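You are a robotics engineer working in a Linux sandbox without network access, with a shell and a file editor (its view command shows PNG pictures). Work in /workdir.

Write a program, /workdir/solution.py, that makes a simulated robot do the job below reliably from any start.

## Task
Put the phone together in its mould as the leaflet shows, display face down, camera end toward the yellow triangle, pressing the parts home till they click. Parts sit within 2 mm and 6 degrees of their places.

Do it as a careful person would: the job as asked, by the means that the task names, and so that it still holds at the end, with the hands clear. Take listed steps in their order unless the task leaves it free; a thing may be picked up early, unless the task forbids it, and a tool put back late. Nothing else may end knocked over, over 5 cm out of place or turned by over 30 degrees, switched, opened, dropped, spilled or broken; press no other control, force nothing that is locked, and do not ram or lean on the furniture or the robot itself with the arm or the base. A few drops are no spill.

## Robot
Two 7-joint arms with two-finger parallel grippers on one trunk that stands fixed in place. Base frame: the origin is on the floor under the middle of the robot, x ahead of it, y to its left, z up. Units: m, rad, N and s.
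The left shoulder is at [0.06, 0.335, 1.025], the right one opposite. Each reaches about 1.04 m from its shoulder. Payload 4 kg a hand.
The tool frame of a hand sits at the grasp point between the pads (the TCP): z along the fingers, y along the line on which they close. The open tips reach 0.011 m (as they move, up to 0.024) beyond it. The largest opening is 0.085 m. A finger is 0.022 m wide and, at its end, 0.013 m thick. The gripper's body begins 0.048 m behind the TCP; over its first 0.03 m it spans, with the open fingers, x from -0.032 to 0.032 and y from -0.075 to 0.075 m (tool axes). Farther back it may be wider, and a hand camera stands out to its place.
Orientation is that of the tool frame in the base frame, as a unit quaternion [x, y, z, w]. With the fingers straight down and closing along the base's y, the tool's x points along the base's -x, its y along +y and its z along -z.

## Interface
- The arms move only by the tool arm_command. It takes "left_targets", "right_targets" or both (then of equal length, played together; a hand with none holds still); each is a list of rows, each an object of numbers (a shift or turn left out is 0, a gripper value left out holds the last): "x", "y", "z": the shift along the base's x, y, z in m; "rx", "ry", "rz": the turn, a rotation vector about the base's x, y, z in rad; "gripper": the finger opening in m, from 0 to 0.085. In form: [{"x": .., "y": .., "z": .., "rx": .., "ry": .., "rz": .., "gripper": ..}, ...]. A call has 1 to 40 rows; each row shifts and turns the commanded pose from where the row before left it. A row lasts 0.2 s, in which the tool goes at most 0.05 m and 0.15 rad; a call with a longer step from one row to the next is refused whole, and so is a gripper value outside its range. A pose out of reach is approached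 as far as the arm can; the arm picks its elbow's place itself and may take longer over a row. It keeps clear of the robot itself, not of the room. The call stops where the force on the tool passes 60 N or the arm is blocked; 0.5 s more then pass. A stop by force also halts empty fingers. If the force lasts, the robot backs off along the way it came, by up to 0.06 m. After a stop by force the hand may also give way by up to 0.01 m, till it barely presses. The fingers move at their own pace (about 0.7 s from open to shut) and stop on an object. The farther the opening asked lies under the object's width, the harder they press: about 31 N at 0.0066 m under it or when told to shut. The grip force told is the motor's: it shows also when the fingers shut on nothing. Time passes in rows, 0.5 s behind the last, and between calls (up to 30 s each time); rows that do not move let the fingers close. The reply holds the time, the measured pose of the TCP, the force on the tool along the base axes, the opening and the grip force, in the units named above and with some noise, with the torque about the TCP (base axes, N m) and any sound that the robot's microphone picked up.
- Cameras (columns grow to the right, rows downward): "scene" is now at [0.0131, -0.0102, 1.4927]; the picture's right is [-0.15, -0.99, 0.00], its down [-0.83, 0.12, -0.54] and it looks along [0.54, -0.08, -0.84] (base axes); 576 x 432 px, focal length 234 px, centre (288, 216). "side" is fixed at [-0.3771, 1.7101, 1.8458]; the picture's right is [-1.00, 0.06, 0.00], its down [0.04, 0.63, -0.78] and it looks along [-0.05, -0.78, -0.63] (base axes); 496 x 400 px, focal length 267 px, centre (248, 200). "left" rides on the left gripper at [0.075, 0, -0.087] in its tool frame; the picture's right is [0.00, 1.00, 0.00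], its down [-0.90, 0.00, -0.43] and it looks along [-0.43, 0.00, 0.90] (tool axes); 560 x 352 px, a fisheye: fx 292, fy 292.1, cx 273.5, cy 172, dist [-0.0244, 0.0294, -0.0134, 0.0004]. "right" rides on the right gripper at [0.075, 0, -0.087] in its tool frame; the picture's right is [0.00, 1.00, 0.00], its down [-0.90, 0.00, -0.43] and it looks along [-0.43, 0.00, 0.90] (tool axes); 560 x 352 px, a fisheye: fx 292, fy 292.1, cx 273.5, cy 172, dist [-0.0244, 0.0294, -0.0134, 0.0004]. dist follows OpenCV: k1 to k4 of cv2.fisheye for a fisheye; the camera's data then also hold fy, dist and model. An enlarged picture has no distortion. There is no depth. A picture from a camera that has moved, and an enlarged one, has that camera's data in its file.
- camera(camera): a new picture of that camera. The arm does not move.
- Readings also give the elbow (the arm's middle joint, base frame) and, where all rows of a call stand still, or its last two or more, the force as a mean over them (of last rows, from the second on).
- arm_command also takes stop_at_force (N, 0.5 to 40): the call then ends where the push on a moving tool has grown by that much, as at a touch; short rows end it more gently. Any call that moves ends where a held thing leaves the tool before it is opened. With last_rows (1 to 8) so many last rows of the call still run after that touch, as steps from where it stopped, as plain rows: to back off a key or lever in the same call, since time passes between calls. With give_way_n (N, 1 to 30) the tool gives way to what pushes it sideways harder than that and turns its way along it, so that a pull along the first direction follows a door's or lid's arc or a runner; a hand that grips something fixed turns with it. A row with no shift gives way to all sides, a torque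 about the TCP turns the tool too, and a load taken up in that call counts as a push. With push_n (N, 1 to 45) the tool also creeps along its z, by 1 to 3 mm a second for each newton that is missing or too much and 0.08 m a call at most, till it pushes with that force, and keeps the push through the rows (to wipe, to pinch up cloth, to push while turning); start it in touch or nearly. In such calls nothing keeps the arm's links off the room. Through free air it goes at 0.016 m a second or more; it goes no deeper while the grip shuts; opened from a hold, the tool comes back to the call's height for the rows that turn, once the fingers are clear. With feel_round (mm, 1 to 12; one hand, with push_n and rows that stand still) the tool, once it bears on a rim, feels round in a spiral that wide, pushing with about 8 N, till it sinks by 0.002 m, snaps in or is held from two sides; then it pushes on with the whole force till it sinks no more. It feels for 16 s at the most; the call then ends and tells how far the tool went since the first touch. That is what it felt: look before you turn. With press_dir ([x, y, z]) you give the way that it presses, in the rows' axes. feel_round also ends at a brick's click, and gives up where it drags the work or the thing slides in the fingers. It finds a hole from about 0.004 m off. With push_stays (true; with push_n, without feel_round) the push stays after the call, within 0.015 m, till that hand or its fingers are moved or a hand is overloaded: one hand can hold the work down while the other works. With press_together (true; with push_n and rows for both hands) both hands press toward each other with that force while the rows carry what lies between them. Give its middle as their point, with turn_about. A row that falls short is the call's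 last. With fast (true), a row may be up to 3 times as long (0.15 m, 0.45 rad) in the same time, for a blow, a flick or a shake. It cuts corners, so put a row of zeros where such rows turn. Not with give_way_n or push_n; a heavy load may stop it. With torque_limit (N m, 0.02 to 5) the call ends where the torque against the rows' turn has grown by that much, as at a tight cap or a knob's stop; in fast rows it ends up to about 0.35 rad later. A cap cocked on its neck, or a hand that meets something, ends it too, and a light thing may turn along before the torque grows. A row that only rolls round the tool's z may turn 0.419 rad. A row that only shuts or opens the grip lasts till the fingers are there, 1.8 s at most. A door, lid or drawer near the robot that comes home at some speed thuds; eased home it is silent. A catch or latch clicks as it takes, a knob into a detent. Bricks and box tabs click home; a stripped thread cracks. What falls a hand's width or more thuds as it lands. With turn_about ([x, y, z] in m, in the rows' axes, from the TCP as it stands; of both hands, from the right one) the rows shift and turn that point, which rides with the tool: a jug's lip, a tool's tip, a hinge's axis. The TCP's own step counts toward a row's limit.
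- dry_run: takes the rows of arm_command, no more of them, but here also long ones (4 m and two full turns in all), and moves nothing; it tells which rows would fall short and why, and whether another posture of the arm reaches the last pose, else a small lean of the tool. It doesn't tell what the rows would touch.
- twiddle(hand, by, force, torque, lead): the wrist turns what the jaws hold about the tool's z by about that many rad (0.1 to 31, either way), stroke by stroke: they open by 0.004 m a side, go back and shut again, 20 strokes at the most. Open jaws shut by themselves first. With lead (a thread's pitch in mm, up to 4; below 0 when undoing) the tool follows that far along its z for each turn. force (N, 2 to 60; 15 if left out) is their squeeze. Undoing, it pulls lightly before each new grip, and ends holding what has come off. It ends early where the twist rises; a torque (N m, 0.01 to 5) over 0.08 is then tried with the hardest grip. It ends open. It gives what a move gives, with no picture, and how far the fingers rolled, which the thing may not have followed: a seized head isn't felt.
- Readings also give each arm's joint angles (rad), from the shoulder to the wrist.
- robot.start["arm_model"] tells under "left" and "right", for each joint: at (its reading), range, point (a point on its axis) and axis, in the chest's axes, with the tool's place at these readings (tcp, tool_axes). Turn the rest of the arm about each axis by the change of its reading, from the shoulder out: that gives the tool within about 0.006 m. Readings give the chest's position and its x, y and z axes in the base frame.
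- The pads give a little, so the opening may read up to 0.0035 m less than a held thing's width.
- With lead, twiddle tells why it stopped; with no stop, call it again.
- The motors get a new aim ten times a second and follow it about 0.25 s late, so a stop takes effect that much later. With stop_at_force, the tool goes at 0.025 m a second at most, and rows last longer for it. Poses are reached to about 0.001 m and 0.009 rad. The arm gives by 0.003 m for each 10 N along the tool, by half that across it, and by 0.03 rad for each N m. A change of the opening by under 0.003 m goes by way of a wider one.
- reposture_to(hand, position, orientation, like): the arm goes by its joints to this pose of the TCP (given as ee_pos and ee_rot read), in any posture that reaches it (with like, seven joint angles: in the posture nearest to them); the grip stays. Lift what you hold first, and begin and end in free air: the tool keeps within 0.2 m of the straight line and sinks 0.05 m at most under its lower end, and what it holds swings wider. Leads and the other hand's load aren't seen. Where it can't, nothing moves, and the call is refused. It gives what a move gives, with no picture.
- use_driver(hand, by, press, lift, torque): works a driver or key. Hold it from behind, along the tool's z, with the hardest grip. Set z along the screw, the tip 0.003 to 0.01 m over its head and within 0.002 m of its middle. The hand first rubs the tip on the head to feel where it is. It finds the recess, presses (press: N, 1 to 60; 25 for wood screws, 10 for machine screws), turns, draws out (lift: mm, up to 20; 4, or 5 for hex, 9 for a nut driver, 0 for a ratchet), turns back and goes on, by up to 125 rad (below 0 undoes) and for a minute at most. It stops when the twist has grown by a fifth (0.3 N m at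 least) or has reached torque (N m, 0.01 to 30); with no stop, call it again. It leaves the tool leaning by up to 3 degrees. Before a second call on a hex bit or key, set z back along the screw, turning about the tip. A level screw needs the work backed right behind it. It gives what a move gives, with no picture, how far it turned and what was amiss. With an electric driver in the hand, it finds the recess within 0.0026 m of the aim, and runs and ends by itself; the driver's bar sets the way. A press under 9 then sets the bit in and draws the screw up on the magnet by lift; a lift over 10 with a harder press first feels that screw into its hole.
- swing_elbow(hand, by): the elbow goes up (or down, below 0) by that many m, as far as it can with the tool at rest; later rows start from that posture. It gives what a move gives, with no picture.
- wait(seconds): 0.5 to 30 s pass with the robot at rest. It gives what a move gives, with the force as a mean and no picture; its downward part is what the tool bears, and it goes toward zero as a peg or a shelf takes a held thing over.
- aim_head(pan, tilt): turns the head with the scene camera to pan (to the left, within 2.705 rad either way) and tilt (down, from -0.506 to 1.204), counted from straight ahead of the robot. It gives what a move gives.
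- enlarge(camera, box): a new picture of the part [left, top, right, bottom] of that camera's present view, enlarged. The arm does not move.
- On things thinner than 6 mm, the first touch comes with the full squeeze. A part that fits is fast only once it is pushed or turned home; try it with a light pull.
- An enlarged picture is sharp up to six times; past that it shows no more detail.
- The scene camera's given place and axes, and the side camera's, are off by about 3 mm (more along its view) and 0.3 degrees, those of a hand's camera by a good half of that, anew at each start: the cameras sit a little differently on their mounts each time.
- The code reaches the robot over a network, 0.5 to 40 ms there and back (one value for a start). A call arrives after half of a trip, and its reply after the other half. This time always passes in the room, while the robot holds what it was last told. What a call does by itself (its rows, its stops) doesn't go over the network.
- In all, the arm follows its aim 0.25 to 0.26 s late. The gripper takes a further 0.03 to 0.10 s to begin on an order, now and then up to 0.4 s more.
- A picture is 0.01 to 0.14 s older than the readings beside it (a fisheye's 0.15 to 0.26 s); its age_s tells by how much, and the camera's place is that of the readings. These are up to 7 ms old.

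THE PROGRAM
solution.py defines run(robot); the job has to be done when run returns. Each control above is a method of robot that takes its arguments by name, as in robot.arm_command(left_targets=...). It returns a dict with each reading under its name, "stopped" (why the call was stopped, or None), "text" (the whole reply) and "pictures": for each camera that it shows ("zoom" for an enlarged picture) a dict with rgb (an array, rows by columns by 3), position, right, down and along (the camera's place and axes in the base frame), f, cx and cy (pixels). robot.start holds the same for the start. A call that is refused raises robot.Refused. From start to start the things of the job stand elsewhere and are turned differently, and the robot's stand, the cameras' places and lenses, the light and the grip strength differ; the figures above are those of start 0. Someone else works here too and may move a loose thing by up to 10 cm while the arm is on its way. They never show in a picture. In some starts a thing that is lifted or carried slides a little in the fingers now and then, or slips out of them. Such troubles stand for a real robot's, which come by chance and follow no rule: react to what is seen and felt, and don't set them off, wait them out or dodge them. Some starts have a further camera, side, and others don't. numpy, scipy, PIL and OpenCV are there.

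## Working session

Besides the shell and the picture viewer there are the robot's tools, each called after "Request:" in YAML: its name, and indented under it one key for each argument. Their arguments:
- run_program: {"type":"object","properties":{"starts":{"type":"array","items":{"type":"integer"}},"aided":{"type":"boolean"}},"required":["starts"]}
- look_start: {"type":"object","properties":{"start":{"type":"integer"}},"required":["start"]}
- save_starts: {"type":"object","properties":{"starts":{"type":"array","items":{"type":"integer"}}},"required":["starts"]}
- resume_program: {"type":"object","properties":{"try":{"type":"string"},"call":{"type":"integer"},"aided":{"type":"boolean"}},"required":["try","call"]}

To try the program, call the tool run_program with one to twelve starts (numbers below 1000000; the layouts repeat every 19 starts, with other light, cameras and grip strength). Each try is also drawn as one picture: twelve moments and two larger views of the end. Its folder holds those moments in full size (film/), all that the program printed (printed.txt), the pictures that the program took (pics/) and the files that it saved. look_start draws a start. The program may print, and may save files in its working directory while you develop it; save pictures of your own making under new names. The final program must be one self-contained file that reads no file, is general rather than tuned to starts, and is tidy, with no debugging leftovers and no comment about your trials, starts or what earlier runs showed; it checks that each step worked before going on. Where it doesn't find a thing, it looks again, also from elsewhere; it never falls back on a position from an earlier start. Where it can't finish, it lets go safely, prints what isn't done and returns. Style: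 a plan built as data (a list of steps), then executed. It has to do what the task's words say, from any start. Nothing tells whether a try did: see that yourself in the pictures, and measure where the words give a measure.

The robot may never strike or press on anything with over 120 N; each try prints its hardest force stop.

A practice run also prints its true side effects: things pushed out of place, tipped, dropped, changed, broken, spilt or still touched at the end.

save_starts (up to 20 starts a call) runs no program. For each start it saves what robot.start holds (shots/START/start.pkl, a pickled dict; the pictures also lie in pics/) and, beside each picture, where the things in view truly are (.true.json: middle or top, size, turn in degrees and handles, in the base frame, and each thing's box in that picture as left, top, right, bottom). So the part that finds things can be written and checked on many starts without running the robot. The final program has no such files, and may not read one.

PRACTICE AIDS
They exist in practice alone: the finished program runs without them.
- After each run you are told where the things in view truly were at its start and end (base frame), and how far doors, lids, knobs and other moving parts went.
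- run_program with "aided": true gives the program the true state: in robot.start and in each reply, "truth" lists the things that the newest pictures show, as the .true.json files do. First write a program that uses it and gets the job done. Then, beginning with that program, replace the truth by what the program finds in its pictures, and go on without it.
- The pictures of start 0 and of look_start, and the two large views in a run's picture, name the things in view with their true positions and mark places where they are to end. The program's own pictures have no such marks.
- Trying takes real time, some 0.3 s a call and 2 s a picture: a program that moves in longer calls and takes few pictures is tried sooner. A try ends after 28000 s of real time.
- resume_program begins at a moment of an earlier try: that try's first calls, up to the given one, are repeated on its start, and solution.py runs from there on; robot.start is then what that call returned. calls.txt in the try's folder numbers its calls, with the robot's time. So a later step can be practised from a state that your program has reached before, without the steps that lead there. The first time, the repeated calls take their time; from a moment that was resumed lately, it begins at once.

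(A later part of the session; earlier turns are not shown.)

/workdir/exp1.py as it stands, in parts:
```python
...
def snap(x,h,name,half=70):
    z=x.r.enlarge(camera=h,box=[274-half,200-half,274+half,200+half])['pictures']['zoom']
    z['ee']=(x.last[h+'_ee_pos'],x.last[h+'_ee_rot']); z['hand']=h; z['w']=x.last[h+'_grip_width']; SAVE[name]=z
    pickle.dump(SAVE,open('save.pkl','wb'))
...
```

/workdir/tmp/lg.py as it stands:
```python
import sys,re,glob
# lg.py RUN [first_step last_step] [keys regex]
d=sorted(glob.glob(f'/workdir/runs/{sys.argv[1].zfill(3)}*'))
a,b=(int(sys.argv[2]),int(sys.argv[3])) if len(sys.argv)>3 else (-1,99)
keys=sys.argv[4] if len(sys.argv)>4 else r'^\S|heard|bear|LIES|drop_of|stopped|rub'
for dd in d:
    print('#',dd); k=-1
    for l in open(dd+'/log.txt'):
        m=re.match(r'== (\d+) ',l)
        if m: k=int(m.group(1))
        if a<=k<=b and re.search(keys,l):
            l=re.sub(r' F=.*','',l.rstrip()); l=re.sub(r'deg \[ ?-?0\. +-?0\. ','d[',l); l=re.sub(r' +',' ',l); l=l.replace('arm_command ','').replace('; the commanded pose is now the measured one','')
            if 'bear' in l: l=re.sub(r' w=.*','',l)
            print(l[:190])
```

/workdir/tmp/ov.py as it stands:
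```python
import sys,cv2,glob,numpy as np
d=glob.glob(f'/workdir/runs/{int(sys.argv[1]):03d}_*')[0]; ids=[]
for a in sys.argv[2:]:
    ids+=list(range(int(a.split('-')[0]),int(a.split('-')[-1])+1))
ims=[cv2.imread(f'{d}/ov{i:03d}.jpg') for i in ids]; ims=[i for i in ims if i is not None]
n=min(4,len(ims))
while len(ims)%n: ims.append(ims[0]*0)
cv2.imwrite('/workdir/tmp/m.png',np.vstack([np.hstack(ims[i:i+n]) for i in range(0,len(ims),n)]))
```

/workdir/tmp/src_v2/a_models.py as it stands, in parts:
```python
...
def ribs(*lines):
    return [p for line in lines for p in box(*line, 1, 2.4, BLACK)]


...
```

View /workdir/tmp/m.png

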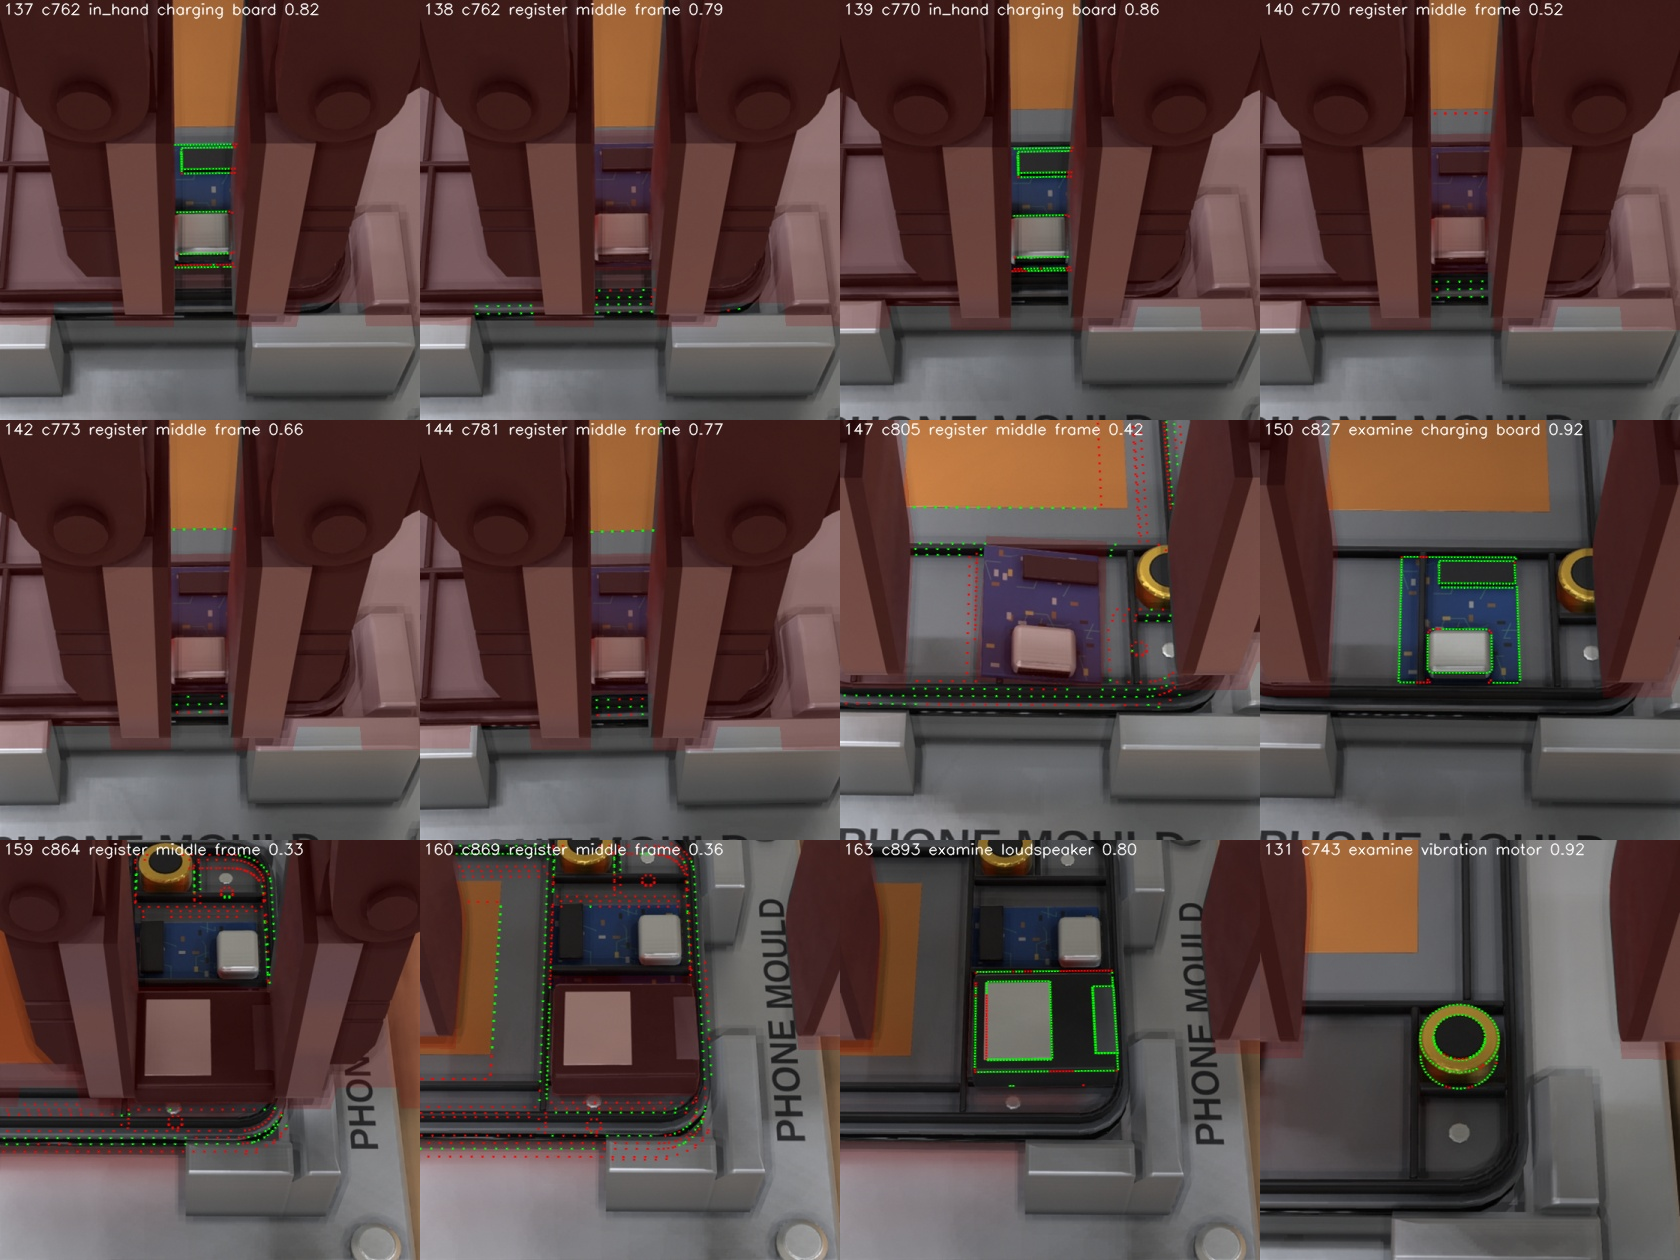

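```bash
cd /workdir && python3 tmp/lg.py 24 7 7 'register|in_hand|examine|settle|heard|grip|drop' | cut -c1-140;  python3 tmp/lg.py 24 11 11 '^\S|register|in_hand|examine|settle|heard|grip|drop' | cut -c1-140; python3 tmp/lg.py 24 13 13 '.' | head -42 | cut -c1-140; grep -B1 -A3 "pop" runs/024_start0/log.txt | grep -o "F=.*"
```

```text
# /workdir/runs/024_start0
 [611] settle(4): 0.0 miss [ 0.34 -0.35 0.37] [ 1. -4. -3.] tips [-100.7 43.68 -5.42] w=21.3 gf=0.0
 [612] grip(1): tips [-100.7 43.68 -5.46] w=16.5 gf=17.8
 ov106 in_hand board cover s=0.73 at [-102.55 43. 24.4 ] deg [-0.02 -0.02 -3.92] moved [ 0.1 -0.17 -0. ]
 ov107 in_hand board cover s=0.67 at [16.64 40.61 14.49] deg [ 0.3 -0.33 -0.26] moved [ 0.03 0.27 -0. ]
 ov108 register main board s=0.78 at [ 0.4 35.53 3.5 ] d[ 0.38] moved [-0.15 -0.1 -0. ]
 [620] drop_of(0): 3.17
 [634] settle(13): 0.0 miss [-0.02 0.14 0.37] [ 0. -4. -7.] tips [16.39 39.47 8.14] w=16.5 gf=18.6
 ov109 in_hand board cover s=0.64 at [15.61 38.85 8.6 ] deg [-0.22 -0.03 0.84] moved [ 0.38 -0.25 -0. ]
 ov110 register main board s=0.82 at [ 0.39 35.79 3.5 ] d[ 0.38] moved [ 0. -0.13 -0. ]
 [636] drop_of(0): 3.17
 [642] settle(6): 0.0 miss [ 0.08 -0.07 -0.13] [5. 1. 2.] tips [16.19 39.88 8.64] w=16.5 gf=17.9
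 ov111 in_hand board cover s=0.63 at [15.29 39.32 9. ] deg [ 0.01 -0.27 1.14] moved [0.4 0.03 0. ]
 ov112 register main board s=0.78 at [ 0.25 35.75 3.5 ] d[ 0.42] moved [-0.14 -0.04 -0. ]
 [645] grip(1): tips [16.09 39.88 8.56] w=17.5 gf=0.1
 ov113 register main board s=0.86 at [ 0.31 35.89 3.5 ] d[ 0.64] moved [ 0.06 0.14 -0. ]
 ov114 examine board cover s=0.80 at [14.15 39.61 5.8 ] deg [0.11 0.13 5.71] moved [ 0.01 -0.09 0. ]
 [649] examine(3): LIES [-1.23 0.12 0. ] deg [0.11 0.13 5.08]
 [651] grip(1): tips [14.15 38.85 21.21] w=0.1 gf=20.3
 [655] settle(3): 0.0 miss [ 0.03 0.21 -0.11] [ 4. 1. -0.] tips [14.85 39.58 11.21] w=0.1 gf=20.4
 [658] ['heard: snap']
 [659] ['heard: snap']
 [663] ['heard: pop']
 ov115 register main board s=0.74 at [-1.85 35.44 3.5 ] d[ 0.46] moved [-0.97 -0.03 0. ]
 ov116 examine board cover s=0.81 at [13.05 39.1 5.8 ] deg [ 0.07 -0.04 5.44] moved [0.07 0. 0. ]
 [674] examine(4): LIES [-0.17 0.09 0. ] deg [ 0.07 -0.04 4.98]
# /workdir/runs/024_start0
== 11 port cover (call 893)
 [912] settle(11): 0.0 miss [-0.18 0.27 -0.02] [-0. 3. 1.] tips [160.33 143.1 -3.5 ] w=18.2 gf=0.1
 [913] grip(1): tips [160.13 143.2 -3.18] w=13.2 gf=20.8
 ov168 in_hand port cover s=0.92 at [158.96 143.65 21.1 ] deg [ 0. -0.01 1.26] moved [-0.08 -0.22 -0. ]
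 ov169 in_hand port cover s=0.39 at [ 0.04 -52.8 12. ] deg [ 0.16 -0.01 -0.17] moved [-0.27 -0.43 -0. ]
port cover: it is not seen between the fingers
 [926] grip(1): tips [159.4 142.34 -2.73] w=17.1 gf=0.0
 [946] settle(7): 0.0 miss [-0.11 -0.12 -0.22] [1. 1. 2.] tips [159.66 142.47 -3.29] w=18.5 gf=0.0
 [947] grip(1): tips [159.63 142.6 -3.18] w=13.0 gf=19.0
 ov175 in_hand port cover s=0.73 at [158.44 141.11 22. ] deg [ 0. -0.01 -3.12] moved [ 0.1 -0.46 0. ]
 ov176 in_hand port cover s=0.41 at [ -0.27 -54.82 13.5 ] deg [-0.08 0.06 0.58] moved [-0.34 0.1 -0. ]
 ov177 register charging board s=0.10 at [ 2.22 -49.68 3.5 ] d[ 0.33] moved [0. 0.27 0. ]
 [955] drop_of(0): 2.08
 [970] settle(14): 0.0 miss [0.11 0.21 0.58] [ 0. -3. 2.] tips [ 6.47 -53.49 7.62] w=13.0 gf=18.4
 ov178 in_hand port cover s=0.88 at [ 5.5 -54.17 5.8 ] deg [-0.32 -0.06 0.32] moved [-0.07 -0.05 0. ]
 ov179 register charging board s=0.86 at [ 4.31 -49.85 3.5 ] d[ -0.13] moved [0.09 0.09 0. ]
 [972] drop_of(0): 2.39
 [973] settle(1): 0.0 miss [-0.08 -0.02 -0.02] [ 1. 6. -8.] tips [ 5.16 -53.58 8.52] w=13.0 gf=18.3
 ov180 in_hand port cover s=0.80 at [ 4.34 -54.22 6.6 ] deg [ 0.33 -0.06 0.38] moved [0.06 0.35 0. ]
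 ov181 register charging board s=0.94 at [ 4.13 -50.03 3.5 ] d[ -0.38] moved [-0.18 -0.18 -0. ]
 [976] grip(1): tips [ 4.96 -53.78 8.53] w=14.8 gf=0.1
 ov182 register charging board s=0.92 at [ 3.81 -49.13 3.5 ] d[ 0.21] moved [0.08 0.09 0. ]
 ov183 examine port cover s=0.96 at [ 4.52 -52.99 4.3 ] deg [-0.03 -0.55 5.17] moved [0.02 0.13 0. ]
 [980] examine(3): LIES [0.69 0.44 0. ] deg [-0.03 -0.55 4.96]
 [982] grip(1): tips [ 5.17 -53.59 20.93] w=0.1 gf=23.1
 [993] settle(10): 0.0 miss [ 0.09 -0.49 0.36] [-6. 4. -1.] tips [ 4.03 -53.09 10.53] w=0.1 gf=22.6
PROUD 1.11
 [999] ['heard: snap']
PROUD 0.76
PROUD 0.94
 [1005] ['heard: pop']
 ov184 register charging board s=0.91 at [ 3.71 -49.26 3.5 ] d[ 0.04] moved [-0.1 -0.12 0. ]
 ov185 examine port cover s=0.97 at [ 4.5 -53.2 4.3] deg [-0.02 -0.54 4.56] moved [-0.11 0.24 0. ]
 [1008] examine(3): LIES [0.79 0.36 0. ] deg [-0.02 -0.54 4.53]
== done port cover calls 115 real 184s
# /workdir/runs/024_start0
== 13 link cable (call 1066)
 likeliest [(0.84, (-101, 119)), (0.64, (-202, -43)), (0.44, (207, -65)), (0.39, (204, 157))] 2s
 ov199 locate link cable s=0.92 at [-101.3 118.22 -5. ] d[ 0.52] moved [ 0.04 -0.25 -0. ]
 score 0.70
 ov200 locate link cable s=0.91 at [-101.33 118.97 -5. ] d[ 0.61] moved [-0.04 -0.21 -0. ]
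 score 0.78
 tri z -4.0 gap 0.6
 ov201 inspect link cable s=0.82 at [-101.31 118.72 -4.97] d[ 0.56] moved [ 0.04 0.28 -0.96]
 ov202 inspect link cable s=0.91 at [-101.33 118.97 -5. ] d[ 0.61] moved [-0.02 0.23 -0. ]
 [1078] settle(4): 0.0 miss [ 0.19 0.31 -0.39] [-0. 4. 2.] tips [-101.02 118.78 -3.87] w=16.1 gf=0.1
 [1079] grip(1): tips [-100.87 118.78 -2.12] w=5.7 gf=0.1
 [1080] grip(1): tips [-100.97 118.93 -4.41] w=10.9 gf=0.1
link cable: the fingers did not close on it
 likeliest [(0.57, (-90, 134)), (0.53, (-88, 134)), (0.53, (-90, 134)), (0.51, (-106, 134)), (0.51, (-128, 134))] 4s
 ov203 locate link cable s=0.27 at [-92.53 136.73 -5. ] d[ 0.91] moved [ 0.11 -0.2 -0. ]
 score 0.53
 ov204 locate link cable s=0.19 at [-89.24 133.51 -5. ] d[ -3.74] moved [-0.58 -0.31 -0. ]
 score 0.58
 tri z -4.3 gap 4.6
 ov205 inspect link cable s=0.12 at [-89.54 132.78 -3.96] d[ -3.3] moved [-0.28 -0.39 0.3 ]
 ov206 inspect link cable s=0.26 at [-89.3 130.24 -6.74] deg [-17.16 3.74 -0.69] moved [ 0.09 -0.47 0.52]
link cable: its edges do not fit the pictures
 ov207 locate link cable s=0.11 at [-145.25 136.17 -5. ] d[ 1.46] moved [ 0.01 -0.53 -0. ]
 score 0.49
 ov208 locate link cable s=0.12 at [-134.56 132.76 -5. ] d[ 1.76] moved [-0. -0.38 -0. ]
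 score 0.54
 tri z 7.3 gap 8.5
link cable: the views of it do not agree
 likeliest [(0.63, (-12, 57)), (0.57, (-90, 134)), (0.55, (-12, 57)), (0.55, (-16, 59)), (0.55, (-178, 132))] 19s
 ov209 locate link cable s=0.13 at [-14.9 56.68 -5. ] deg [ 0. 0. -25.07] moved [0.05 0.18 0. ]
 score 0.57
 ov210 locate link cable s=0.14 at [-13.47 57.53 -5. ] deg [ 0. 0. -24.07] moved [-0.17 0.18 -0. ]
 score 0.61
 tri z -1.3 gap 0.3
 ov211 inspect link cable s=0.15 at [-14.36 55.63 -1.21] deg [ 0. 0. -24.91] moved [-0.06 -0.14 0.07]
 ov212 inspect link cable s=0.14 at [-15.44 53.11 0.84] deg [ 0.67 2.48 -26.87] moved [-0.03 0.13 0.12]
link cable: its edges do not fit the pictures
 ov213 locate link cable s=0.26 at [-92.09 136.42 -5. ] d[ 0.84] moved [ 0.15 0.02 -0. ]
 score 0.53
 ov214 locate link cable s=0.30 at [-89.07 133.05 -5. ] d[ -1.8] moved [-0.05 0.21 0. ]
 score 0.59
F=[-11.8   8.9  43.2]
F=[-6.6 -4.5 40.4]
F=[ 0.9  0.1 12.4]
F=[-8.3 -6.7 43.6]
F=[-2.9  2.4 41.5]Traceback (most recent call last):
  File "/workdir/tmp/lg.py", line 14, in <module>
    print(l[:190])
    ~~~~~^^^^^^^^^
BrokenPipeError: [Errno 32] Broken pipe
```

```bash
cd /workdir && rm -f tmp/m.png; python3 - <<'E'
import cv2,numpy as np
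ims=[cv2.resize(cv2.imread(f'/workdir/runs/005_start0/leaf{i:02d}.png'),(400,400),interpolation=cv2.INTER_AREA) for i in range(1,13)]
cv2.imwrite('/workdir/tmp/m.png',np.vstack([np.hstack(ims[i:i+4]) for i in (0,4,8)]))
E
```

```text
(no output)
```

View /workdir/tmp/m.png

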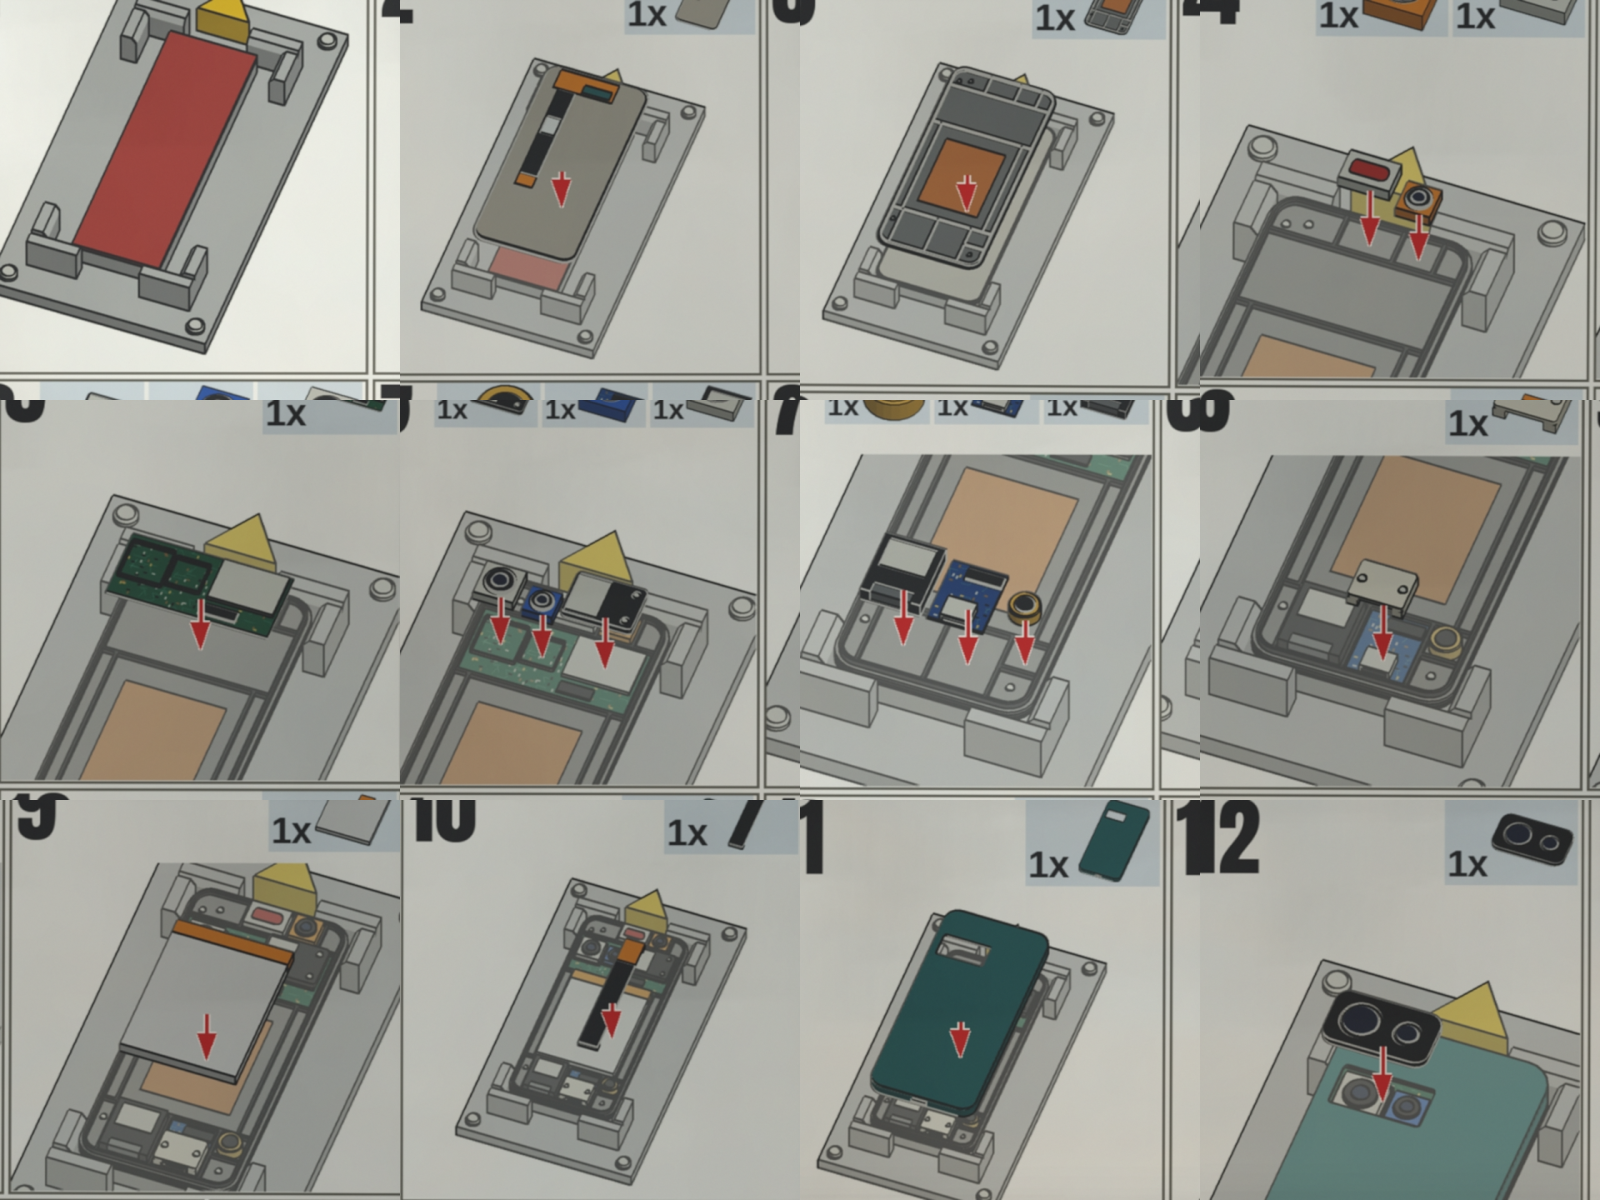

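```bash
cd /workdir
rm -f tmp/m.png; python3 tmp/ov.py 24 106 107 111 114 168 169 175 180 72 77 57 62
```

```text
(no output)
```

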